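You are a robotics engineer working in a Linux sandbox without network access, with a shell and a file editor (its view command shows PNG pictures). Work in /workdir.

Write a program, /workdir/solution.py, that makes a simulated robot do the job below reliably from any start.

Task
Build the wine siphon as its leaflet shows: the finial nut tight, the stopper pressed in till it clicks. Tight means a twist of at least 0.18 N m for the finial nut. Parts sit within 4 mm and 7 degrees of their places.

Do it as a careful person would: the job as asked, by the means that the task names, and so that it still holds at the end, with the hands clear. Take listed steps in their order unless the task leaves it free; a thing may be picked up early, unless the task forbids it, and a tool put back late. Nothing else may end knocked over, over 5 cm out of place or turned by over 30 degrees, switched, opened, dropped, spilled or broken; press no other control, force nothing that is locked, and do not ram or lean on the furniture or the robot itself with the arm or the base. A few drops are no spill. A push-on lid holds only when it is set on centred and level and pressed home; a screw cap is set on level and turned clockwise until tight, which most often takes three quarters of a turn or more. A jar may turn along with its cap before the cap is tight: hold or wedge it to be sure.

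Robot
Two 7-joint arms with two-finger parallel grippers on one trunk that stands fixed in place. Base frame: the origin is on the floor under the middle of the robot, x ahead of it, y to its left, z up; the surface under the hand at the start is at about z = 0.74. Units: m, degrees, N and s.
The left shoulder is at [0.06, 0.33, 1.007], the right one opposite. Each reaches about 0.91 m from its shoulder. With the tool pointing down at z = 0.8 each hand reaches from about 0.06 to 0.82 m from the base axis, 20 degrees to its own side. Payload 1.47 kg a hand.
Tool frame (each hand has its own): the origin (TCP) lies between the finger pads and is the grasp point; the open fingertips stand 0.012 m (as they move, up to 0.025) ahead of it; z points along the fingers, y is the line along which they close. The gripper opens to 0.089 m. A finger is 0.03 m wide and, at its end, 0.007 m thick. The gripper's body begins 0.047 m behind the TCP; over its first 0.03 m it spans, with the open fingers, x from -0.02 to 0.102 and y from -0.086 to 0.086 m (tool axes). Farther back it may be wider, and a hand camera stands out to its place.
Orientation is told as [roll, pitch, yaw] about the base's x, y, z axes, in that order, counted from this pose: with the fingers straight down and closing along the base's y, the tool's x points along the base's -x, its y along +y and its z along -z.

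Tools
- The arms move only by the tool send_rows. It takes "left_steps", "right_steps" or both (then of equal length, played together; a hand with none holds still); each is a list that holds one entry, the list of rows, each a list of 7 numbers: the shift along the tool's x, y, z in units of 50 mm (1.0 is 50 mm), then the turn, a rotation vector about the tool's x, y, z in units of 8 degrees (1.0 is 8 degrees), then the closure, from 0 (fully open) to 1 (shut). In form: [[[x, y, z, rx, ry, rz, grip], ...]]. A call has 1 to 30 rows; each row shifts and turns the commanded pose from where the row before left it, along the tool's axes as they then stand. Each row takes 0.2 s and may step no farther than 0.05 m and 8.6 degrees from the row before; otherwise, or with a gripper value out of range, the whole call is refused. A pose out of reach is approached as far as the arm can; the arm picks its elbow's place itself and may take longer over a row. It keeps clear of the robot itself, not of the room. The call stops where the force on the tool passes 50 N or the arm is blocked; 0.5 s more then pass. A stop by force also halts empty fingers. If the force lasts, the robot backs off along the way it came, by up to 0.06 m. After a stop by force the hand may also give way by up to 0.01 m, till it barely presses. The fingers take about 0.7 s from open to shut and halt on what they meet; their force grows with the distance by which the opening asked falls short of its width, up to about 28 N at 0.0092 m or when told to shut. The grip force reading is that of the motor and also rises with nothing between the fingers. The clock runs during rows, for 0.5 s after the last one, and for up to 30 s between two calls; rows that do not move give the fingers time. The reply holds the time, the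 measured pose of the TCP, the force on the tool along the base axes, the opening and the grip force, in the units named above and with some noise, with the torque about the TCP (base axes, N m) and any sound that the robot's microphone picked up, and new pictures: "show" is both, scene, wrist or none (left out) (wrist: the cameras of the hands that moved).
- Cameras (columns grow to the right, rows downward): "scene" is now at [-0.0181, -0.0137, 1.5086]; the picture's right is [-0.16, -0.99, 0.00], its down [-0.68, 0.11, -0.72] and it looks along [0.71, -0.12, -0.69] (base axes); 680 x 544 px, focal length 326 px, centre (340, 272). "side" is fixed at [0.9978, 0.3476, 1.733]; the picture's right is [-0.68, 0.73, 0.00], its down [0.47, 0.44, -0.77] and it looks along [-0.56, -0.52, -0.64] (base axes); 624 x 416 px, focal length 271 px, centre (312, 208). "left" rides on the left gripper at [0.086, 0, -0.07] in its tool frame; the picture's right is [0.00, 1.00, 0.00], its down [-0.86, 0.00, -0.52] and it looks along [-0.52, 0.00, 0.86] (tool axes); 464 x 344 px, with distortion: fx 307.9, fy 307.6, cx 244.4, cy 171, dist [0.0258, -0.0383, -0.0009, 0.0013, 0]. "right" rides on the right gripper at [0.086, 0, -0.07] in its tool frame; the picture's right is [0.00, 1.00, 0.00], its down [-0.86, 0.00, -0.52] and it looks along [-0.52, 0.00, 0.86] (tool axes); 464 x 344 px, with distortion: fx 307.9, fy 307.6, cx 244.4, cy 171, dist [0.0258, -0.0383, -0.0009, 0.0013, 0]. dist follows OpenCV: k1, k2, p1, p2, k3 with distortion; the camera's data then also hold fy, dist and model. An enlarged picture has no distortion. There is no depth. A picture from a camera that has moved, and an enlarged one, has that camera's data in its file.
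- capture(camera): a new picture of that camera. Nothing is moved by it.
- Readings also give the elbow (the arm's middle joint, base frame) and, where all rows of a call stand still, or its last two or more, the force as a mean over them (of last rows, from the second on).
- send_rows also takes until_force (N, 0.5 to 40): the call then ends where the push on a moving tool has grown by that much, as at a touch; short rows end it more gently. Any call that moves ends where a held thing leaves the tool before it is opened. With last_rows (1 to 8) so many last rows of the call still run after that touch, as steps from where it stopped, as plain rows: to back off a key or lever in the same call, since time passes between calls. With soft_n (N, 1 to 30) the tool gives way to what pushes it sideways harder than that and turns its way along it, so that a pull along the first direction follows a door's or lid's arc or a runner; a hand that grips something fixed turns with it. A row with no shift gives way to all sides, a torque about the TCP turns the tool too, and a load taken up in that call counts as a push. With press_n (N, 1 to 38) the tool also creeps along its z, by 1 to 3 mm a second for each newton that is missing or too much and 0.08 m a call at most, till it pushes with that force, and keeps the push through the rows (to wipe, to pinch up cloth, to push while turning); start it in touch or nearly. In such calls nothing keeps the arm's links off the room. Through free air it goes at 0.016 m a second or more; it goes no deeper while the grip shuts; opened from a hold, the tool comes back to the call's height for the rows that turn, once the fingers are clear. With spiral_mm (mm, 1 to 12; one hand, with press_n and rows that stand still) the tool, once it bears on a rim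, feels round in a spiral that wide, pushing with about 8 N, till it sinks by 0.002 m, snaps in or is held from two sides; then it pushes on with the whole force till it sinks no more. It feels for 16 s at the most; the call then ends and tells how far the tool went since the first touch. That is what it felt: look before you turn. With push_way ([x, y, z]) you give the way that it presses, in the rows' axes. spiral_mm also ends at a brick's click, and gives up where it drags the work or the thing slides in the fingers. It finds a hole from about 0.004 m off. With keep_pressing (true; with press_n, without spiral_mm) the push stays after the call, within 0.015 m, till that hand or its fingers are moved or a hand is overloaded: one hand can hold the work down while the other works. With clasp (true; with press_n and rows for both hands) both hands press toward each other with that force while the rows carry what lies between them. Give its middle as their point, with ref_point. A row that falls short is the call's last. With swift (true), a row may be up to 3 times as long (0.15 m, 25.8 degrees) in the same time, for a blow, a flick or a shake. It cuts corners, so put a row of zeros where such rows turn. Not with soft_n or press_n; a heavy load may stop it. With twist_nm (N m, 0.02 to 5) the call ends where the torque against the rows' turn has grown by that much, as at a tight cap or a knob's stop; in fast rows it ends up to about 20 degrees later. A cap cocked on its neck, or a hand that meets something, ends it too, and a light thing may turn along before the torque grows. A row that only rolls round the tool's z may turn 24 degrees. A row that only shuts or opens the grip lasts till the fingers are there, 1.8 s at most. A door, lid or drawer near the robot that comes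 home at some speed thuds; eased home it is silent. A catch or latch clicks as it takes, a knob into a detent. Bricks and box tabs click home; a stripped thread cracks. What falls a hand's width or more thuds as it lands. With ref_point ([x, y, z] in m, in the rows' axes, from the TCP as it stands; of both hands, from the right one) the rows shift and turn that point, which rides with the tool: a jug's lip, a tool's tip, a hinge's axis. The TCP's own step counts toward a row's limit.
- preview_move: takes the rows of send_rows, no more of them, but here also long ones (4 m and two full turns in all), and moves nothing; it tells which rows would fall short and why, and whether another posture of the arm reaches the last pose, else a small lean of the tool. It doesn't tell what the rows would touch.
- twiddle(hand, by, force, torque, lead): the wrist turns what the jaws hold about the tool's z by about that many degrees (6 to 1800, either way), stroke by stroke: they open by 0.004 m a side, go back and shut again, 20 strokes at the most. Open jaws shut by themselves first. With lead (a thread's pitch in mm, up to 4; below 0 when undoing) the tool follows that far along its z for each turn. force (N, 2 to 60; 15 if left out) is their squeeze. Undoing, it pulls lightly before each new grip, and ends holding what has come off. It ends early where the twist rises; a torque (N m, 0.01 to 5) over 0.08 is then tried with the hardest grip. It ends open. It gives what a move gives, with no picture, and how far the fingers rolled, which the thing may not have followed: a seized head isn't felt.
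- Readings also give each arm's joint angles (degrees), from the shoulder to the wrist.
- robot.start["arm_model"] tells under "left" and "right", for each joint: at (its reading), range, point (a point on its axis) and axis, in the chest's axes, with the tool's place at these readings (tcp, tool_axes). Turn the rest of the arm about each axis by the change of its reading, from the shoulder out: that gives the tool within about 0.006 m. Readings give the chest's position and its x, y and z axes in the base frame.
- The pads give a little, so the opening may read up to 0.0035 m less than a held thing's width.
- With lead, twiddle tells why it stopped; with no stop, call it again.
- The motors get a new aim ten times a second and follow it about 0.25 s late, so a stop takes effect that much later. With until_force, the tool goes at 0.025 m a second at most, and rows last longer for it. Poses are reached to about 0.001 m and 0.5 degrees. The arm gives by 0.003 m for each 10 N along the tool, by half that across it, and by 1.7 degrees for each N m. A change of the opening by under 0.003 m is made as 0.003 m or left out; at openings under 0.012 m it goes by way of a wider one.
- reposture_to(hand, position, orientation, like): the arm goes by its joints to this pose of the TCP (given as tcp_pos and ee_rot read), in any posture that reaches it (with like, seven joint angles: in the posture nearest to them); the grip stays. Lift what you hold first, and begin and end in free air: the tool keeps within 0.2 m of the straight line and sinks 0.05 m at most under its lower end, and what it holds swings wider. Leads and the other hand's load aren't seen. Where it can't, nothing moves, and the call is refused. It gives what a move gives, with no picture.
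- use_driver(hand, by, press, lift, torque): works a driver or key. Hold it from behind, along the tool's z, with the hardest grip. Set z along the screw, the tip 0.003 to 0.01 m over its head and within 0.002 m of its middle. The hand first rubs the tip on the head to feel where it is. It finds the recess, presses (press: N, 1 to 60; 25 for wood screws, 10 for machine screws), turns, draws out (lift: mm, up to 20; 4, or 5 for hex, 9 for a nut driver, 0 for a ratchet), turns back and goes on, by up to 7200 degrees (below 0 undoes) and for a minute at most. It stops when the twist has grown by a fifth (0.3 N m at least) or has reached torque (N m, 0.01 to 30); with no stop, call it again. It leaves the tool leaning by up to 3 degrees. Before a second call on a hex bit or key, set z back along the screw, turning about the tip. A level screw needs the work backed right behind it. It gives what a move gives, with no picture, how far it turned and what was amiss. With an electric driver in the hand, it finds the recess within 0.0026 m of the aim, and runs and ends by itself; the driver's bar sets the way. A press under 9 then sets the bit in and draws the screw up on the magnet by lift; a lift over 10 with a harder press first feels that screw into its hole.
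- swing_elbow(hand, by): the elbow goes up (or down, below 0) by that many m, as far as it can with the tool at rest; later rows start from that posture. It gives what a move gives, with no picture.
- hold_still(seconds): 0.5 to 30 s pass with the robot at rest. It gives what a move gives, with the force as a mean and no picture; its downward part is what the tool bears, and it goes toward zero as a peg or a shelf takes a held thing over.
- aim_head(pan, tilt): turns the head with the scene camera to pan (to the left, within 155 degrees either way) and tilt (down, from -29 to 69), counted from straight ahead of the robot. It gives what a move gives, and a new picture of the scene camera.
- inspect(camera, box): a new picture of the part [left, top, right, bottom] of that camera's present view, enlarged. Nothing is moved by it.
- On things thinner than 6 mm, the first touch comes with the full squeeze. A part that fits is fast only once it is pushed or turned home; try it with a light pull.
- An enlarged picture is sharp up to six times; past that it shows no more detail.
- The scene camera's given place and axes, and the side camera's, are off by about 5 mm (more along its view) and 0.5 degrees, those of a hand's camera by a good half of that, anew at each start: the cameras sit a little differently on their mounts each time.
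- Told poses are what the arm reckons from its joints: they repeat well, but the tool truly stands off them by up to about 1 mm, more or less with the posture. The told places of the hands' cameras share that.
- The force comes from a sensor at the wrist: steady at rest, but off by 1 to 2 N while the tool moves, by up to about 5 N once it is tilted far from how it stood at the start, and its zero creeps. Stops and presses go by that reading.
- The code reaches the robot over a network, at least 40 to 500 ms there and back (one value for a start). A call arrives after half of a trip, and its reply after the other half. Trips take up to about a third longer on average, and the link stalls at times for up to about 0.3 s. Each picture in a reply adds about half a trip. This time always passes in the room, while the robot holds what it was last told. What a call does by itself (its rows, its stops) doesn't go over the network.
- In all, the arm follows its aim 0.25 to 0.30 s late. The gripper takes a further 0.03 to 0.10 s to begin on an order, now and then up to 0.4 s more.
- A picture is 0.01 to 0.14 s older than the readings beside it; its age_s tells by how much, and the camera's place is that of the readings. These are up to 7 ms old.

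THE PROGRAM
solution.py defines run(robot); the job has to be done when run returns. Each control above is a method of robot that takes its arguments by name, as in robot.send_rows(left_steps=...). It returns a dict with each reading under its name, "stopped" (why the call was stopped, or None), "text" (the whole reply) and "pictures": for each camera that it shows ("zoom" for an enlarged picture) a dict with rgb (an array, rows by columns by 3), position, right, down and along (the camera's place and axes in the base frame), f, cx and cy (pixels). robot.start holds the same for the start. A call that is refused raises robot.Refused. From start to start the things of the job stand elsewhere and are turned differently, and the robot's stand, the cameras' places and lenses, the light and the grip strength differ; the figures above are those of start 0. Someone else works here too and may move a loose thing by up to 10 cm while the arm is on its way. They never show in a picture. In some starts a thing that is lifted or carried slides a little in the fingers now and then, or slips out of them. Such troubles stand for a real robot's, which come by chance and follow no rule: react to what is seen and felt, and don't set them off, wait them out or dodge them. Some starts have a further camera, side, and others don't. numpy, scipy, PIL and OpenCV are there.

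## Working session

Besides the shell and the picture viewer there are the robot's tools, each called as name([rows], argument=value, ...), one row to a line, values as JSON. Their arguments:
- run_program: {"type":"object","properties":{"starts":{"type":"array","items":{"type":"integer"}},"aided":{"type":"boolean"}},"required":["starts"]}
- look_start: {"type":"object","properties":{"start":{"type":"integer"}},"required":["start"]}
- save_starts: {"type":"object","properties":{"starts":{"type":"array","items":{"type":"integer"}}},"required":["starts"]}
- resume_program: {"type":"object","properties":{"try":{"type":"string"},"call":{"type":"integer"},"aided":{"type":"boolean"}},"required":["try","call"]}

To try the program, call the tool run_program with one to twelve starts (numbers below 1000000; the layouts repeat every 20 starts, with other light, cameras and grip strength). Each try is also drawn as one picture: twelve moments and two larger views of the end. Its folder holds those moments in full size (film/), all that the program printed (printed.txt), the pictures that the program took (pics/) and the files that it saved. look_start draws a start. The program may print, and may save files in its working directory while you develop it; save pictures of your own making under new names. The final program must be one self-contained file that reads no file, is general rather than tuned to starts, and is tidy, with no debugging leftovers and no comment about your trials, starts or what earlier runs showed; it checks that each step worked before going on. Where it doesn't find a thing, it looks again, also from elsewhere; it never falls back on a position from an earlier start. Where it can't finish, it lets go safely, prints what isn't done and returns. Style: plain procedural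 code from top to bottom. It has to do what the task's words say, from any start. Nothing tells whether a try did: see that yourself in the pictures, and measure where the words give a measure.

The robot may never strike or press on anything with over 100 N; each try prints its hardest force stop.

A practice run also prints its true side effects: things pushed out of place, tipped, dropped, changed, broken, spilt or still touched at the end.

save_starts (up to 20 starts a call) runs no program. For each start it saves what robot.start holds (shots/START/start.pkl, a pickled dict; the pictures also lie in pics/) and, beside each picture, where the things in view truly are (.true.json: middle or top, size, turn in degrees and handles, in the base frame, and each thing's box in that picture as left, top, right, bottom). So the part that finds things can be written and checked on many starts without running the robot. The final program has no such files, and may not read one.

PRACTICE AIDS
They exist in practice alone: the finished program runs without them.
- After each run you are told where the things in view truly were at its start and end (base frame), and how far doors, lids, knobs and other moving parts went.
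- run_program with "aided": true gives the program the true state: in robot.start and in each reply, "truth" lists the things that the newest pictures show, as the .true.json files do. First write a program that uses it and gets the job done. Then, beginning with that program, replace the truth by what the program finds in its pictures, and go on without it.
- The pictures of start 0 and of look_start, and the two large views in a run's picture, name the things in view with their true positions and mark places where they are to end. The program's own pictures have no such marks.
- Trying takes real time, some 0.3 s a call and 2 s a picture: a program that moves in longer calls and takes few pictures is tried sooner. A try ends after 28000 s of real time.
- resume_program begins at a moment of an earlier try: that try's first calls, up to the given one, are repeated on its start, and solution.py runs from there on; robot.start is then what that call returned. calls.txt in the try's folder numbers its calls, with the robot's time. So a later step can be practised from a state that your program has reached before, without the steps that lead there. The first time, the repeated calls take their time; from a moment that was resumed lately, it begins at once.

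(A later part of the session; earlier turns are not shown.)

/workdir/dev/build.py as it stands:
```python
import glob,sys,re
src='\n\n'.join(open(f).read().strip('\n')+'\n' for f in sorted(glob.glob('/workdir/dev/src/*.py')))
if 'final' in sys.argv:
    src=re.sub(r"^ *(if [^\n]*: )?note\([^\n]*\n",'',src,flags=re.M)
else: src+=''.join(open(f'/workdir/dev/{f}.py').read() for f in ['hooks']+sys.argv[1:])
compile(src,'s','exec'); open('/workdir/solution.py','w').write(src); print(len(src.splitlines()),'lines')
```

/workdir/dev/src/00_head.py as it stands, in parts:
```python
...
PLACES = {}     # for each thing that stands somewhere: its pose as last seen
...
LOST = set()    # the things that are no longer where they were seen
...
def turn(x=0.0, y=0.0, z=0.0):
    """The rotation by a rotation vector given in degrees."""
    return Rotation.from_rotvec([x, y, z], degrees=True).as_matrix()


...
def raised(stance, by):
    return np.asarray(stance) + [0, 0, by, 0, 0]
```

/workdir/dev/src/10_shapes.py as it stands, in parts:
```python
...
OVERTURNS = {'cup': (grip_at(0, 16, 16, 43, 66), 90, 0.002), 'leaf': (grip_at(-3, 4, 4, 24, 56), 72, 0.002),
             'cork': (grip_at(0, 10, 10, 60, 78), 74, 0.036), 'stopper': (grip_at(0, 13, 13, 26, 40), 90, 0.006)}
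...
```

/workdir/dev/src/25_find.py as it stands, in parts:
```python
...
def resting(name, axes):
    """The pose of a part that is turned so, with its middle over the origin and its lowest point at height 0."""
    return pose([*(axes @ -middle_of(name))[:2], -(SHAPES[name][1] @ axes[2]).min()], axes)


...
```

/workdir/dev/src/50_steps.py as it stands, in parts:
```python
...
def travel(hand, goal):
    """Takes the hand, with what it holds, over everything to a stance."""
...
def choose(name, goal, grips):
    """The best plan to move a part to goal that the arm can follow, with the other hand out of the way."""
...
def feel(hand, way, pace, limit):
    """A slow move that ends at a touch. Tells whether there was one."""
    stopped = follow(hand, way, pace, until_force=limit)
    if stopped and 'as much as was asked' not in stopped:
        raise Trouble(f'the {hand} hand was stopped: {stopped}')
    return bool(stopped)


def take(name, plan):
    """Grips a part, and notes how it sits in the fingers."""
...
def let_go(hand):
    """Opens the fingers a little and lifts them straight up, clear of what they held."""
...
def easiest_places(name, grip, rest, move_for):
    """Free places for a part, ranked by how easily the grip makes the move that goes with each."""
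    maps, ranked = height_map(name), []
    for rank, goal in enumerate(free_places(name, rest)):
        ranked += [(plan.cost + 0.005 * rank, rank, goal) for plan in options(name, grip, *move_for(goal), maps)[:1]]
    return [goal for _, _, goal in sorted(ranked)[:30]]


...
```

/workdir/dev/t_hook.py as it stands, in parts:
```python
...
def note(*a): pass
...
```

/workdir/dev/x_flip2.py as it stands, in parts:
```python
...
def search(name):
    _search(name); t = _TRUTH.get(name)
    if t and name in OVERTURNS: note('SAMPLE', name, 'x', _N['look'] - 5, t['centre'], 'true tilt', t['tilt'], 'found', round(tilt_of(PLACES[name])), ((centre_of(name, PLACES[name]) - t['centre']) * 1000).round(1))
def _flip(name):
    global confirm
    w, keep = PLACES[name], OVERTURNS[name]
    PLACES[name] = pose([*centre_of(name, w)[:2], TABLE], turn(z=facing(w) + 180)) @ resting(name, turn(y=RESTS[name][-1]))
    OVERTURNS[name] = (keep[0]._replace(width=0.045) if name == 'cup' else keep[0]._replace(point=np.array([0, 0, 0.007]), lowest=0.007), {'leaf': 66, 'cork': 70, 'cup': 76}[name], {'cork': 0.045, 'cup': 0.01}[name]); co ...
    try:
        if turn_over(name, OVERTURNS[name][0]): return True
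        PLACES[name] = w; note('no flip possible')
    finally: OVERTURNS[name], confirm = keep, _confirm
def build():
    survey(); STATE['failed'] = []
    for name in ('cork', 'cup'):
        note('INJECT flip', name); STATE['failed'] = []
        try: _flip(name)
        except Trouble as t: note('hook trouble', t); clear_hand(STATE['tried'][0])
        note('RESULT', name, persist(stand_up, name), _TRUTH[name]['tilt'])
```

```bash
cd /workdir/dev; python3 - <<'E'
s=open('x_flip2.py').read()
s=s.replace("'cup': 76}[name], {'cork': 0.045, 'cup': 0.01}","'cup': 90}[name], {'cork': 0.045, 'cup': 0.002}")
s=s.replace("        try: _flip(name)\n","""        try:
            _flip(name)
            if name == 'cup':
                search(name); LOST.clear()
                for goal in easiest_places(name, OVERTURNS[name][0], resting(name, turn(y=180)), lambda goal: (PLACES[name], goal)):
                    plan = choose(name, goal, [OVERTURNS[name][0]])
                    if plan:
                        take(name, plan); travel(plan.hand, raised(plan.release, 0.015)); feel(plan.hand, raised(plan.release, -0.002), 0.002, 3); LOST.add(name); let_go(plan.hand); break
                else: note('no second flip')
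""")
open('x_flip2.py','w').write(s)
E
python3 build.py x_flip2
```

```text
1985 lines
```

run_program(starts=[612,613], aided=true)

```text
start 612: the program ran to its end; ended at 408 s after 131 calls; force stops 0; side effects: none; picture: runs/046_start612/film.png
truly, at the start (base frame, m): copper drip dish middle [0.472, 0.171, 0.747], turned 105.0 degrees; stoneware tasting cup middle [0.438, 0.386, 0.764], turned 104.0 degrees; square iron post middle [0.612, 0.176, 0.813], turned -85.0 degrees; ring arm middle [0.536, -0.323, 0.746], turned 117.0 degrees; iron vine leaf middle [0.506, -0.155, 0.746], turned 126.0 degrees; cork ring middle [0.532, -0.457, 0.749], turned -159.0 degrees; siphon flask middle [0.598, 0.35, 0.823], turned 95.0 degrees; ice tube middle [0.604, 0.271, 0.786], turned 95.0 degrees; finial nut middle [0.426, -0.316, 0.753], turned -158.0 degrees; tube stopper middle [0.608, 0.224, 0.757], turned 95.0 degrees; siphon foot middle [0.58, 0.01, 0.768], turned -90.0 degrees; parts holder middle [0.604, 0.268, 0.768], turned -85.0 degrees; siphon leaflet middle [0.768, -0.24, 0.873], turned -90.0 degrees; tap leaflet middle [0.761, 0.23, 0.873], turned 90.0 degrees
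truly, at the end (base frame, m): copper drip dish middle [0.472, 0.171, 0.747], turned 105.0 degrees; stoneware tasting cup middle [0.422, 0.234, 0.764], turned 137.0 degrees; square iron post middle [0.612, 0.176, 0.813], turned -85.0 degrees; ring arm middle [0.536, -0.323, 0.746], turned 117.0 degrees; iron vine leaf middle [0.506, -0.155, 0.746], turned 126.0 degrees; cork ring middle [0.48, -0.516, 0.749], turned 43.0 degrees; siphon flask middle [0.598, 0.35, 0.823], turned 95.0 degrees; ice tube middle [0.604, 0.271, 0.786], turned 95.0 degrees; finial nut middle [0.426, -0.316, 0.753], turned -158.0 degrees; tube stopper middle [0.608, 0.224, 0.757], turned 95.0 degrees; basket pin middle [0.635, -0.52, 0.769], turned 90.0 degrees; parts holder middle [0.604, 0.268, 0.768], turned -85.0 degrees; basket pin middle [0.635, -0.57, 0.769], turned 90.0 degrees
Not done: dish, cup, post, arm, leaf, nut, cork, flask, tube, stopper.

start 613: the program ran to its end; ended at 464 s after 132 calls; force stops 0; side effects: none; picture: runs/046_start613/film.png
truly, at the start (base frame, m): copper drip dish middle [0.517, -0.016, 0.747], turned -135.0 degrees; stoneware tasting cup middle [0.497, 0.148, 0.764], turned -34.0 degrees; square iron post middle [0.653, 0.145, 0.813], turned -92.0 degrees; ring arm middle [0.673, -0.293, 0.746], turned -61.0 degrees; iron vine leaf middle [0.514, -0.2, 0.746], turned 18.0 degrees; cork ring middle [0.497, -0.337, 0.749], turned 166.0 degrees; siphon flask middle [0.658, 0.32, 0.823], turned 88.0 degrees; ice tube middle [0.656, 0.24, 0.786], turned 88.0 degrees; finial nut middle [0.601, -0.182, 0.753], turned -174.0 degrees; tube stopper middle [0.654, 0.193, 0.757], turned 88.0 degrees; siphon foot middle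 [0.63, -0.04, 0.768], turned -90.0 degrees
truly, at the end (base frame, m): copper drip dish middle [0.517, -0.016, 0.747], turned -135.0 degrees; stoneware tasting cup middle [0.51, 0.185, 0.764], turned -14.0 degrees; square iron post middle [0.653, 0.145, 0.813], turned -92.0 degrees; ring arm middle [0.673, -0.293, 0.746], turned -61.0 degrees; iron vine leaf middle [0.514, -0.2, 0.746], turned 18.0 degrees; cork ring middle [0.523, -0.338, 0.749], turned -44.0 degrees; siphon flask middle [0.658, 0.32, 0.823], turned 88.0 degrees; ice tube middle [0.656, 0.24, 0.786], turned 88.0 degrees; finial nut middle [0.601, -0.182, 0.753], turned -174.0 degrees; tube stopper middle [0.654, 0.193, 0.757], turned 88.0 degrees
Not done: dish, cup, post, arm, leaf, nut, cork, flask, tube, stopper.
```

```bash
cd /workdir; for s in 612 613; do echo == $s; grep -E "INJECT|SAMPLE|RESULT|TROUBLE|STOP|HEARD|flip|gripped|plan|drag|CRASH|Error|hook" runs/046_start$s/log.txt | cut -c1-220; done
```

```text
== 612
  41.3 L8 INJECT flip cork
  41.3 L8 plan cork right [   0.525   -0.463    0.767 -150.     -56.   ] [  0.462  -0.497   0.817 -90.     56.   ] [-7.5  0.  18.2] [0.    0.    0.007] 0.078
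  85.5 L10 gripped cork 0.0593 [ 0.   0.2  0.1  0.  -0.1] [   0.   27.  -33.  137.  108.   61. -152.] [ 0.23 -0.36  1.25]
 129.9 L16 SAMPLE cork x 11 [0.463, -0.483, 0.749] true tilt 180 found 180 [ 1.1 -0.8  0.1]
 161.5 L16 plan cork right [   0.464   -0.475    0.768 -269.518  -52.   ] [   0.472   -0.526    0.81  -120.      52.   ] [-10.    0.   19.4] [0.   0.   0.01] 0.078
 185.9 L18 gripped cork 0.0589 [ 0.9 -0.6  0.6  0.  -0.3] [  8.  23.  -7. 135. -71.  53. 151.] [ 0.22 -0.31  1.26]
 228.7 L24 SAMPLE cork x 19 [0.48, -0.516, 0.749] true tilt 0 found 0 [ 0.3 -0.4  0.1]
 228.7 L24 RESULT cork True 0
 228.7 L24 INJECT flip cup
 261.9 L24 plan cup left [  0.443   0.392   0.777  60.    -55.   ] [ 0.455  0.374  0.774 60.    33.   ] [ 0.   0.  10.1] [0.    0.    0.016] 0.066
 280.5 L26 gripped cup 0.0441 [ 0.6 -0.3  0.2 -0.1  0.1] [  -4.   42.  -26.  103.   39.   95. -170.] [0.29 0.37 1.19]
 342.0 L32 SAMPLE cup x 27 [0.454, 0.385, 0.761] true tilt 85 found 84 [ 0.1 -0.5  0.3]
 342.0 L32 no second flip
 342.0 L32 plan cup left [ 0.442  0.365  0.772 58.077 31.   ] [  0.424   0.242   0.788  75.    -53.   ] [ 0.   0.  10.1] [0.    0.    0.042] 0.066
 381.7 L34 gripped cup 0.0456 [ 0.3 -0.3 -0.4 -0.3 -0.1] [ 37.   7. -35. 151. -74.  24. -50.] [0.14 0.31 1.29]
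 403.9 L36 RESULT cup True 0
== 613
  58.8 L8 INJECT flip cork
  58.8 L8 plan cork right [  0.501  -0.346   0.767 -60.    -56.   ] [  0.499  -0.378   0.817 -60.     56.   ] [-7.5  0.  18.2] [0.    0.    0.007] 0.078
 111.2 L10 gripped cork 0.058 [ 0.9 -0.8  0.5 -0.1 -0.2] [   7.   52.  -35.   92.   52.  102. -167.] [ 0.32 -0.33  1.15]
 164.1 L16 SAMPLE cork x 11 [0.494, -0.366, 0.749] true tilt 180 found 180 [ 0.2 -0.2  0.1]
 194.2 L16 plan cork right [   0.486   -0.362    0.768 -208.463  -52.   ] [   0.52    -0.348    0.81  -120.      52.   ] [-10.    0.   19.4] [0.   0.   0.01] 0.078
 219.8 L18 gripped cork 0.058 [ 1.7 -0.4  0.5 -0.2  0. ] [   5.   12.   -0.  151. -137.   39.  165.] [ 0.17 -0.32  1.28]
 274.3 L24 SAMPLE cork x 19 [0.523, -0.338, 0.749] true tilt 0 found 0 [ 0.8 -0.1  0. ]
 274.3 L24 RESULT cork True 0
 274.3 L24 INJECT flip cup
 316.4 L24 plan cup left [  0.5     0.156   0.777  75.    -55.   ] [ 0.503  0.156  0.774 60.    33.   ] [ 0.   0.  10.1] [0.    0.    0.016] 0.066
 338.3 L26 gripped cup 0.0444 [0.  0.3 0.3 0.3 0. ] [   6.   33.   -6.  116.   62.   70. -149.] [0.26 0.31 1.23]
 398.2 L32 SAMPLE cup x 27 [0.507, 0.165, 0.761] true tilt 85 found 84 [-0.1 -0.6  0.3]
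 398.2 L32 no second flip
 398.2 L32 plan cup left [ 0.495  0.144  0.772 58.557 31.   ] [  0.51    0.192   0.788  90.    -53.   ] [ 0.   0.  10.1] [0.    0.    0.042] 0.066
 438.5 L34 gripped cup 0.0444 [-0.6  0.1  0.7  0.2 -0.5] [ 73.  29. -40. 127. -24.  34. -65.] [0.14 0.17 1.24]
 458.9 L36 RESULT cup True 0
```

```bash
cd /workdir/dev; top -bn1 | head -12; tail -1 /workdir/runs/046_start612/log.txt; tail -1 /workdir/runs/046_start613/log.txt; python3 lint.py; python3 build.py final; cp /workdir/solution.py keep/final_047.py; rm -rf keep/src_047; cp -r src keep/src_047; awk 'length>120' /workdir/solution.py; grep -n "note(" /workdir/solution.py; cat src/30_motion.py
```

```text
top - 06:47:27 up 20:38,  0 users,  load average: 0.12, 0.47, 0.64
Tasks: 82 total, 1 running, 81 sleep, 0 d-sleep, 0 stopped, 0 zombie
%Cpu(s):  0.0 us,  4.7 sy,  0.0 ni, 95.3 id,  0.0 wa,  0.0 hi,  0.0 si,  0.0 st 
MiB Mem :   3984.7 total,   3458.9 free,    343.9 used,    443.7 buff/cache     
MiB Swap:      0.0 total,      0.0 free,      0.0 used.   3640.9 avail Mem 

  PID USER      PR  NI    VIRT    RES    SHR S  %CPU  %MEM     TIME+ COMMAND
    1 root      10 -10   69292  14640   9956 S   0.0   0.4  13:18.88 process_a+
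    2 root      20   0       0      0      0 S   0.0   0.0   0:00.05 kthreadd
    3 root      20   0       0      0      0 S   0.0   0.0   0:00.00 pool_work+
    4 root       0 -20       0      0      0 I   0.0   0.0   0:00.00 kworker/R+
    5 root       0 -20       0      0      0 I   0.0   0.0   0:00.00 kworker/R+
 407.6 L36 END real 532 {'send_rows': 289, 'inspect': 42, 'preview_move': 34, 'capture': 4, 'reposture_to': 5} cpu 161
 464.0 L36 END real 568 {'send_rows': 311, 'reposture_to': 14, 'inspect': 53, 'preview_move': 32, 'capture': 4} cpu 156
unused top []
unused in _flip {'a', 'confirm'}
shadows in _flip {'confirm'}
1863 lines
# ---------------------------------------------------------------- moving the arms

def call(control, **arguments):
    try:
        STATE['reply'] = getattr(STATE['robot'], control)(**arguments)
    except STATE['robot'].Refused as refusal:
        raise Trouble(f'{control} was refused: {refusal}') from None
    STATE['heard'] += str(STATE['reply'].get('heard') or '')
    return STATE['reply']


def reading(hand, name):
    return np.array(STATE['reply'][f'{hand}_{name}'])


def measured_pose(hand):
    axes = Rotation.from_euler('xyz', reading(hand, 'ee_rot'), degrees=True).as_matrix()
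    return pose(reading(hand, 'tcp_pos'), axes @ np.diag([-1.0, 1.0, -1.0]))


def shoulder(hand):
    return np.array([0.06, 0.33 * SIDE[hand], 1.007])


def bearing(hand, place):
    return heading(np.asarray(place)[:3] - shoulder(hand))


def stance_of(tool, near_yaw):
    """The stance nearest to a tool pose, with its yaw counted on from near_yaw."""
    yaw = near_yaw + wrap(heading(tool[:3, 1]) - 90 - near_yaw)
    pitch = math.degrees(math.atan2(tool[:3, 2] @ turn(z=yaw)[:, 0], -tool[2, 2]))
    return np.array([*tool[:3, 3], yaw, pitch])


def adopt_measured(hand):
    """Goes on from where the hand is. The last joint tells how far its yaw is wound."""
    tool = measured_pose(hand)
    wound = SIDE[hand] * (reading(hand, 'joint angles')[6] + 160)
    ARMS[hand]['aim'], ARMS[hand]['stance'] = tool, stance_of(tool, bearing(hand, tool[:3, 3]) + wound)


def rows_through(start, stances, closure):
    rows = []
    for stance in stances:
        goal = tool_pose(stance)
        step = np.linalg.inv(start) @ goal
        spin = Rotation.from_matrix(step[:3, :3]).as_rotvec(degrees=True)
        rows.append([*(step[:3, 3] / 0.05).tolist(), *(spin / 8).tolist(), closure])
        start = goal
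    return rows


def along_way(way, marks, wanted):
    return np.stack([np.interp(wanted, marks, column) for column in way.T], axis=1)


def follow(hand, way, pace=0.03, **limits):
    """Leads the hand through the stances, pace metres a row. Tells why it stopped, if it did."""
    arm = ARMS[hand]
    way = np.vstack([arm['stance'], way])
    legs = np.diff(way, axis=0)
    lengths = np.maximum(np.linalg.norm(legs[:, :3], axis=1) / pace, np.linalg.norm(legs[:, 3:], axis=1) / 7.5)
    marks = np.concatenate([[0], np.cumsum(lengths + 1e-6)])
    bounds = np.linspace(0, marks[-1], math.ceil(marks[-1] / 26) + 1)
    for begin, end in zip(bounds, bounds[1:]):
        count = math.ceil(end - begin) + 2
        speeds = np.minimum(1, np.minimum(np.arange(1, count + 1), np.arange(count, 0, -1)) / 2.5)
        stances = along_way(way, marks, begin + np.cumsum(speeds) / speeds.sum() * (end - begin))
        rows = rows_through(arm['aim'], [*stances, stances[-1], stances[-1]], arm['closure'])
        stopped = call('send_rows', **{hand + '_steps': [rows]}, **limits)['stopped']
        if stopped:
            passed = along_way(way, marks, np.linspace(begin, end, 2000))
            nearest = passed[np.argmin(np.linalg.norm(passed[:, :3] - reading(hand, 'tcp_pos'), axis=1))]
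            if "row's line" in stopped:
                arm['stance'], arm['aim'] = nearest, tool_pose(nearest)
            else:
                adopt_measured(hand)
            return stopped
        arm['stance'], arm['aim'] = stances[-1], tool_pose(stances[-1])
    return None


def stance_error(hand, stance):
    return stance - stance_of(measured_pose(hand), stance[3])


def move(hand, way, pace=0.03):
    """A move through free air that has to arrive."""
    goal = np.atleast_2d(way)[-1]
    for _ in range(2):
        stopped = follow(hand, way, pace)
        if stopped:
            raise Trouble(f'the {hand} hand was stopped: {stopped}')
        error = stance_error(hand, goal)
        if np.linalg.norm(error[:3]) < 0.003 and np.linalg.norm(error[3:]) < 2:
            return
        call('hold_still', seconds=0.5)
        adopt_measured(hand)
        way = goal
    raise Trouble(f'the {hand} hand falls short of {np.round(goal, 3)}')


def set_grip(hand, gap):
    """Opens the fingers to gap, or shuts them with 0. Returns the opening that results."""
    ARMS[hand]['closure'] = float(np.clip(1 - gap / WIDEST, 0, 1))
    call('send_rows', **{hand + '_steps': [[[0, 0, 0, 0, 0, 0, ARMS[hand]['closure']]] * 2]})
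    return float(reading(hand, 'finger_gap'))
```

```bash
cd /workdir/dev; cat src/20_vision.py; sed -n 1,200p src/25_find.py
```

```text
# ---------------------------------------------------------------- measuring in pictures

def softened(rgb):
    return cv2.GaussianBlur(np.sqrt(rgb.astype(np.float32) + 8) * 16, (0, 0), 0.9)


def edge_field(image):
    """For each pixel the doubled direction across an edge, at length 1 on a clear one."""
    gx, gy = (cv2.Sobel(image, cv2.CV_32F, *order, scale=1 / 8) for order in ((1, 0), (0, 1)))
    field = np.dstack([(gx * gx - gy * gy).sum(axis=2), 2 * (gx * gy).sum(axis=2)])
    return field / (cv2.dilate(np.linalg.norm(field, axis=2), np.ones((5, 5))) + 12)[..., None]


def view_of(picture, hand, tool, gap):
    camera = pose(picture['position'], np.column_stack([picture['right'], picture['down'], picture['along']]))
    image = softened(picture['rgb'])
    return dict(camera=camera @ ARMS[hand]['mount'], f=picture['f'], image=image, field=edge_field(image),
                centre=np.array([picture['cx'], picture['cy']]) - 0.5, rgb=picture['rgb'], hand=hand, tool=tool,
                fingers=carry(tool, finger_mesh(gap)[1]))


def project(view, points):
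    inside = (np.asarray(points) - view['camera'][:3, 3]) @ view['camera'][:3, :3]
    return inside[..., :2] / np.maximum(inside[..., 2:], 1e-3) * view['f'] + view['centre']


def in_frame(view, pixels):
    return np.all((pixels > 4) & (pixels < np.array(view['rgb'].shape[1::-1]) - 5), axis=-1)


def read_off(image, pixels):
    return cv2.remap(image, pixels.astype(np.float32), None, cv2.INTER_LINEAR)


def hidden(points, faces, eye):
    a, b, c = (faces[:, k] - eye for k in range(3))
    normals = np.cross(b - a, c - a)
    depths = (normals * a).sum(axis=1)
    front = depths < -1e-14
    a, b, c, rays = a[front], b[front], c[front], points - eye
    inside = (rays @ np.cross(a, b).T <= 0) & (rays @ np.cross(b, c).T <= 0) & (rays @ np.cross(c, a).T <= 0)
    return (inside & (depths[front] > rays @ normals[front].T * 0.995)).any(axis=1)


def outline_points(mesh, eye, spacing, others, creases=True):
    """Points on the edges of a mesh that show from eye, and the edges' directions, with the mesh on their right."""
    edges, faces = mesh
    towards = eye - (edges[:, 0] + edges[:, 1]) / 2
    first, second = ((towards * edges[:, k]).sum(axis=1) > 0 for k in (2, 3))
    sharp = creases & ((edges[:, 2] * edges[:, 3]).sum(axis=1) < 0.8)
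    edges = np.where(first[:, None, None], edges[:, :2], edges[:, 1::-1])[(first != second) | (sharp & first & second)]
    lengths = np.linalg.norm(edges[:, 1] - edges[:, 0], axis=1)
    ends = np.cumsum(lengths)
    spacing = max(spacing, ends[-1] / 600)
    wanted = np.arange(spacing / 2, ends[-1], spacing)
    which = np.searchsorted(ends, wanted)
    directions = (edges[which, 1] - edges[which, 0]) / lengths[which, None]
    points = edges[which, 1] - directions * (ends[which] - wanted)[:, None]
    shown = ~hidden(points, np.concatenate([faces, *others]), eye)
    return points[shown], directions[shown]


def expected_edges(view, mesh, frame, others, creases):
    """Where a mesh's edges fall in a view, their normals, and how they shift as the frame moves or grows."""
    eye = view['camera'][:3, 3]
    spacing = 3 * np.linalg.norm(frame[:3, 3] - eye) / view['f']
    points, directions = outline_points(mesh, eye, spacing, [*others, view['fingers']], creases)
    kept = in_frame(view, project(view, points))
    points, directions = points[kept], directions[kept]
    pixels = project(view, points)
    normals = (project(view, points + 1e-4 * directions) - pixels) @ [[0, 1], [-1, 0]]
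    normals /= np.linalg.norm(normals, axis=1, keepdims=True) + 1e-12
    motions = [axis / 1000 for axis in frame[:3, :3].T]
    motions += [np.cross(axis, points - frame[:3, 3]) * math.radians(1) for axis in frame[:3, :3].T]
    motions += [(points - frame[:3, 3]) / 100]
    shifts = np.stack([(project(view, points + 0.01 * m) - pixels) * 100 for m in motions])
    return pixels, normals, shifts


def doubled(normals):
    return np.stack([normals[:, 0] ** 2 - normals[:, 1] ** 2, 2 * normals[:, 0] * normals[:, 1]], axis=1)


def best_offset(sights, spread):
    """A coarse search within the spread for the offset that lays most edges on edges."""
    parents = np.zeros((1, 6))
    for blur, scale, count in ((2.5, 1, 1200), (1.3, 0.22, 800), (1.0, 0.07, 300)):
        trials = parents[RANDOM.integers(len(parents), size=count)] + RANDOM.normal(size=(count, 6)) * scale
        trials[:len(parents)] = parents
        score, used = 0, 0
        for view, (pixels, normals, shifts) in sights:
            some = slice(None, None, 1 + len(pixels) // 120)
            moved = pixels[some] + np.tensordot(trials * spread, shifts[:6, some], 1)
            field = cv2.GaussianBlur(view['field'], (0, 0), blur) * (0.6 + 0.6 * blur)
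            score = score + (read_off(field, moved) * doubled(normals[some])).sum(axis=(1, 2))
            used += len(pixels[some])
        score = score / used - 0.004 * (trials ** 2 * (spread > 0)).sum(axis=1)
        parents = trials[np.argsort(-score)[:12]]
    return parents[0] * spread


def edge_misses(view, pixels, normals, reach):
    """How far along each normal the nearest clear edge lies, how strong it is, and how much it brightens."""
    steps = np.arange(-reach - 2, reach + 2.1, 0.5)
    line = pixels[:, None] + steps[:, None] * normals[:, None]
    aside = (normals @ [[0, 1], [-1, 0]])[:, None]
    profile = sum(read_off(view['image'], line + k * aside) for k in (-1.5, 0, 1.5)) / 3
    slope = np.linalg.norm(profile[:, 4:] - profile[:, :-4], axis=2) / 2
    before, here, after = slope[:, :-2], slope[:, 1:-1], slope[:, 2:]
    merit = np.sqrt(here) * np.exp(-(steps[3:-3] / reach) ** 2) * ((here >= before) & (here > after))
    at = np.arange(len(pixels)), merit.argmax(axis=1)
    between = 0.25 * (before[at] - after[at]) / np.minimum(before[at] - 2 * here[at] + after[at], -1e-6)
    behind, ahead = (profile[at[0], at[1] + k].sum(axis=1) for k in (0, 6))
    return (steps[3:-3][at[1]] + np.clip(between, -0.5, 0.5), here[at] * (merit[at] > 0),
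            (ahead - behind) / (ahead + behind + 1))


def fit(views, mesh, guess, spread, others=(), frame=None, creases=True, size=0.015):
    """The pose near guess at which the mesh's edges lie on those in the views, and the share that do.

    spread is how far it may be off: three shifts (mm) and three turns (degrees) in the frame's axes.
    The mesh's size may be off by the share size, and bright areas may bleed into dark ones.
    """
    spread = np.array([*spread, size * 100], float)
    frame = pose(guess[:3, 3]) if frame is None else frame
    offset, where, share = np.zeros(7), guess, 0.0
    for reach in (None, 3.5, 2.5, 2):
        middle = pose(carry(frame, offset[:3] / 1000), frame[:3, :3])
        there = placed(mesh, where)
        there[0][:, :2] += (there[0][:, :2] - middle[:3, 3]) * offset[6] / 100
        there[1][:] += (there[1] - middle[:3, 3]) * offset[6] / 100
        sights = [(view, expected_edges(view, there, middle, others, creases)) for view in views]
        sights = [sight for sight in sights if len(sight[1][0]) >= 12]
        if not sights:
            return guess, 0.0
        if reach is None:
            offset[:6] = best_offset(sights, spread[:6])
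        else:
            rows, misses, weights, clear = [], [], [], []
            for view, (pixels, normals, shifts) in sights:
                off, strength, rise = edge_misses(view, pixels, normals, reach)
                rows.append(np.column_stack([(shifts * normals).sum(axis=2).T * spread, 0.5 * rise]))
                misses.append(off + 0.7 * rise)
                weights.append(strength ** 2 / (strength ** 2 + 16) * min(1, 60 / len(off)))
                agrees = read_off(view['field'], (pixels + off[:, None] * normals)[None])[0] * doubled(normals)
                clear.append(np.clip(agrees.sum(axis=1) * 2, 0, 1))
            rows, misses, weights = np.vstack(rows), np.concatenate(misses), np.concatenate(weights)
            step, pull = np.zeros(8), np.r_[offset / np.maximum(spread, 1e-9), 0]
            for _ in range(6):
                trust = 2 * weights / (1 + ((misses - rows @ step) / (0.3 * reach)) ** 2)
                step = np.linalg.solve(rows.T * trust @ rows + np.eye(8), rows.T @ (trust * misses) - pull)
            share = float(np.mean(np.concatenate(clear) * np.exp(-((misses - rows @ step) / 1.6) ** 2)))
            offset = offset + step[:7] * spread
        where = frame @ pose(offset[:3] / 1000, turn(*offset[3:6])) @ np.linalg.inv(frame) @ guess
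    return where, share


def shift_camera(hand, views, by):
    ARMS[hand]['mount'] = ARMS[hand]['mount'] @ by
    for view in views:
        view['camera'] = view['camera'] @ by


def calibrate(hand, views):
    """Corrects the told place of a hand's camera by where its open fingers show in the views."""
    seen = [dict(view, camera=np.linalg.inv(view['tool']) @ view['camera'], fingers=np.zeros((0, 3, 3)))
            for view in views]
    camera = seen[0]['camera']
    fits = [fit(seen, finger_mesh(WIDEST, False), pose(camera[:3, 2] * depth), (2.5, 2.5, 4, 0.15, 0.15, 0.15),
                frame=camera, creases=False, size=0) for depth in (-0.006, 0, 0.006)]
    found, share = max(fits, key=lambda result: result[1])
    if share > 0.45:
        shift_camera(hand, views, np.linalg.inv(camera) @ np.linalg.inv(found) @ camera)
    note('mount', hand, round(share, 2), (ARMS[hand]['mount'][:3, 3] * 1000).round(1))


# ---------------------------------------------------------------- finding things on the table

CELL = 0.002
GRID = (432, 720)
CORNER = np.array([0.1, -0.8])
CELLS = np.stack(np.meshgrid(*map(np.arange, GRID), indexing='ij'), axis=2) * CELL + CORNER
SHADE = np.array([0.042, -0.056])   # how the wood's tint changes in a shadow


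def disc(radius):
    return cv2.getStructuringElement(cv2.MORPH_ELLIPSE, (2 * radius + 1, 2 * radius + 1))


def grown(mask, radius):
    return cv2.dilate(mask.astype(np.uint8), disc(radius)) > 0


def painted(shape, triangles):
    mask = np.zeros(shape, np.uint8)
    for triangle in np.clip(triangles, -3000, 3000).round().astype(np.int32):
        cv2.fillConvexPoly(mask, triangle, 1)
    return mask


def footprint(mesh):
    """The cells under a mesh, its holes included."""
    mask = painted(GRID, ((mesh[1][..., :2] - CORNER) / CELL)[..., ::-1])
    outlines, _ = cv2.findContours(mask, cv2.RETR_EXTERNAL, cv2.CHAIN_APPROX_SIMPLE)
    return cv2.drawContours(mask, outlines, -1, 1, -1) > 0


def from_above(view, level, left_out=()):
    """The view laid flat on a level over the table, and the cells that it shows past what is left out."""
    eye, height = view['camera'][:3, 3], TABLE + level
    lens = np.array([[view['f'], 0, view['centre'][0]], [0, view['f'], view['centre'][1]], [0, 0, 1]])
    warp = lens @ view['camera'][:3, :3].T @ np.column_stack([[0, CELL, 0], [CELL, 0, 0], [*CORNER, height] - eye])
    covered = painted(view['rgb'].shape[:2], project(view, np.concatenate([view['fingers'], *left_out])))
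    clear = cv2.erode(255 - 255 * covered, disc(5), borderValue=0)
    smooth = cv2.GaussianBlur(view['image'], (0, 0), max(0.3, 0.4 * CELL * view['f'] / (eye[2] - height) - 0.5))
    image, shown = (cv2.warpPerspective(layer, warp, GRID[::-1], flags=cv2.INTER_LINEAR | cv2.WARP_INVERSE_MAP)
                    for layer in (smooth, clear))
    near = np.hypot(*(CELLS - eye[:2]).T).T < 1.7 * (eye[2] - height)
    return np.maximum(image, 1), (shown > 250) & near


def edge_map(views, level):
    total, count = np.zeros((*GRID, 2), np.float32), np.full(GRID, 0.5, np.float32)
    for view in views:
        image, shown = from_above(view, level)
        total += edge_field(image) * shown[..., None]
        count += shown
    return cv2.GaussianBlur(total / count[..., None], (0, 0), 0.7)


def tint(image):
    return np.log(image[..., ::2] / image[..., 1:2])


def wood_tint(views):
    """The tint of the table's top, as it shows around the foot."""
    plate = footprint(placed(SHAPES['foot'], PLACES['foot']))
    around = grown(plate, 25) & ~grown(plate, 10)
    flat = [from_above(view, 0) for view in views]
    return np.median(np.concatenate([tint(image[shown & around]) for image, shown in flat]), axis=0)


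def bare_wood(views):
    """The cells where some view shows the table's top: smooth, wide and of its tint, in light or in shade."""
    bare = np.zeros(GRID, bool)
    for view in views:
        image, shown = from_above(view, 0)
        slope = sum((cv2.Sobel(image, cv2.CV_32F, *order, scale=1 / 8) ** 2).sum(axis=2) for order in ((1, 0), (0, 1)))
        calm, tints, wood = shown & (slope < 90) & STATE['top'], tint(cv2.blur(image, (3, 3))), STATE['wood']
        for _ in range(3):
            alike = calm & (np.linalg.norm(tints - wood, axis=2) < 0.05)
            wood = np.median(tints[alike], axis=0) if alike.any() else wood
        shade = np.clip((tints - wood) @ SHADE / (SHADE @ SHADE), 0, 1)[..., None]
        alike = calm & (np.linalg.norm(tints - wood - shade * SHADE, axis=2) < 0.05)
        alike = cv2.morphologyEx(alike.astype(np.uint8), cv2.MORPH_OPEN, disc(1))
        _, labels, stats, _ = cv2.connectedComponentsWithStats(alike, connectivity=4)
        bare |= (labels > 0) & (stats[labels, cv2.CC_STAT_AREA] > 500)
    return bare


def table_top(views):
    """The cells of the table's top: from the things on it as far to the front and the left as bare wood goes on."""
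    things = sum(map(footprint, scenery())) > 0
    rows, columns = np.nonzero(things)
    bare, across = bare_wood(views) | grown(things, 6), slice(columns.min(), columns.max())
    straight = edge_map(views, 0)[:, across, 0].mean(axis=1) < -0.3
    front = np.flatnonzero(np.r_[True, (straight | (bare[:, across].mean(axis=1) < 0.6))[1:rows.min() + 2]])[-1]
    left = columns.max() + np.argmax(np.r_[bare[front:rows.max(), columns.max():].mean(axis=0) < 0.4, True])
    top = np.zeros(GRID, bool)
    top[front:, :left] = True
    return top


def proposals(views, mesh, period, region, bare=None):
    """Likely poses of a mesh that stands on the table: its outline shows, with bare wood around it."""
    points, directions = outline_points(mesh, np.array([0.001, 0.002, 5]), CELL / 2, [])
    flat = abs(directions[:, 2]) < 0.5
    level = np.median(points[flat, 2])
    kept = flat & (abs(points[:, 2] - level) < 0.0055)
    layers = [(edge_map(views, level).view(np.complex64)[..., 0], points[kept] @ [1, 1j, 0],
               (directions[kept] @ [1, 1j, 0]) ** 2 / kept.sum(), 2)]
    if bare is not None:
        under = footprint(placed(mesh, pose([0.5, 0, 0])))
        around = grown(under, 12) & ~grown(under, 6)
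        weights = 0.2 * around / around.sum() - 0.2 * under / under.sum()
        layers.append((bare.astype(np.float32), CELLS[weights != 0] @ [1, 1j] - 0.5, weights[weights != 0], 0))
    spectra = [fft.fft2(layer[0]) for layer in layers]
    best, best_yaw = np.full(GRID, -1, np.float32), np.zeros(GRID)
    for yaw in np.arange(0, math.radians(period or 1), 0.006 / abs(points[:, :2]).max()):
        product = 0
        for spectrum, (_, places, weights, spin) in zip(spectra, layers):
            template = np.zeros(GRID, np.complex64)
            at = np.round(places * np.exp(1j * yaw) / -CELL)
            np.add.at(template, (at.real.astype(int), at.imag.astype(int)), weights * np.exp(1j * spin * yaw))
            product = product + spectrum * fft.fft2(template)
        score = fft.ifft2(product).real
        best_yaw[score > best] = math.degrees(yaw)
        best = np.maximum(best, score)
    best[~region] = -1
    found = []
    for _ in range(3):
        cell = np.unravel_index(best.argmax(), GRID)
        found.append((pose([*CELLS[cell], TABLE], turn(z=best_yaw[cell])), best[cell]))
        cv2.circle(best, (int(cell[1]), int(cell[0])), 10, -1, -1)
    return found


def best_views(views, mesh, count=4):
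    """The views that show most of the mesh from nearest."""
    points = mesh[0][:, 0]
    merits = []
    for view in views:
        eye = view['camera'][:3, 3]
        shown = (in_frame(view, project(view, points)) & ~hidden(points, view['fingers'], eye)).mean()
        merits.append((shown > 0.4) * shown ** 2 / np.linalg.norm(points.mean(axis=0) - eye))
    return [views[k] for k in np.argsort(merits)[::-1][:count] if merits[k] > 0]


def colour_miss(views, name, mesh):
    """How far the colour inside the mesh's outline lies outside of what the part shows."""
    if name not in TINTS:
        return 0
    misses = []
    for view in views:
        inside, fingers = (painted(view['rgb'].shape[:2], project(view, faces)) for faces in (mesh[1], view['fingers']))
        if (inside > fingers).any():
            shade = np.median(tint(view['image'][inside > fingers]), axis=0) - STATE['wood']
            misses.append(np.linalg.norm(shade - TINTS[name][:2]) - TINTS[name][2])
    return max(0, min(misses, default=0))


def scenery(*without):
    return [placed(SHAPES[name], where) for name, where in PLACES.items() if name not in without]


def with_riders(name):
    """The shape of a thing together with the parts that it carries."""
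    return joined(SHAPES[name], *(placed(SHAPES[part], np.linalg.inv(PLACES[name]) @ PLACES[part])
                                  for part in RIDERS.get(name, ())))


def record(name, where):
    for part in RIDERS.get(name, ()):
        PLACES[part] = where @ np.linalg.inv(PLACES[name]) @ PLACES[part]
    PLACES[name] = where


def unlist(name):
    for riders in RIDERS.values():
        riders[:] = [part for part in riders if part != name]


def find(name, views, bare, region=True, least=0.3):
    """Searches the views for a thing on the table, in each way that it can rest, and records its place."""
    others = scenery(name, *RIDERS.get(name, ()))
    region = np.broadcast_to(region, GRID) & ~grown(sum(map(footprint, others), np.zeros(GRID)), 2)
    results = []
    for rest in [pose(), *[resting(name, turn(y=90))] * (name == 'nut')]:
        shape = placed(with_riders(name), rest)
        period = PERIODS.get(name, 0) if abs(rest[2, 2]) > 0.9 else 360
        for guess, score in proposals(views, shape, period, region, bare):
            for flip in range(0, max(period, 1), 180):
                start = guess @ pose(axes=turn(z=flip))
                near = best_views(views, placed(shape, start))
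                spread = (3, 3, 0, 0, 0, (period > 0) * 0.3 / abs(shape[1][..., :2]).max())
                where, share = fit(near, shape, start, spread, [mesh[1] for mesh in others])
                share -= 2 * colour_miss(near, name, placed(shape, where))
                results.append((share + score, share, where @ rest))
    _, share, where = max(results, key=lambda result: result[0])
    note('find', name, [np.round(r[:2], 2).tolist() for r in sorted(results, key=lambda r: -r[0])[:3]], where[:3, 3].round(4))
    if share > least:
        record(name, where)
        unlist(name)
    return share > least
```

```bash
cd /workdir/dev; python3 lint.py; cmp /workdir/solution.py keep/final_047.py && echo same
```

```text
unused top ['run']
same
```

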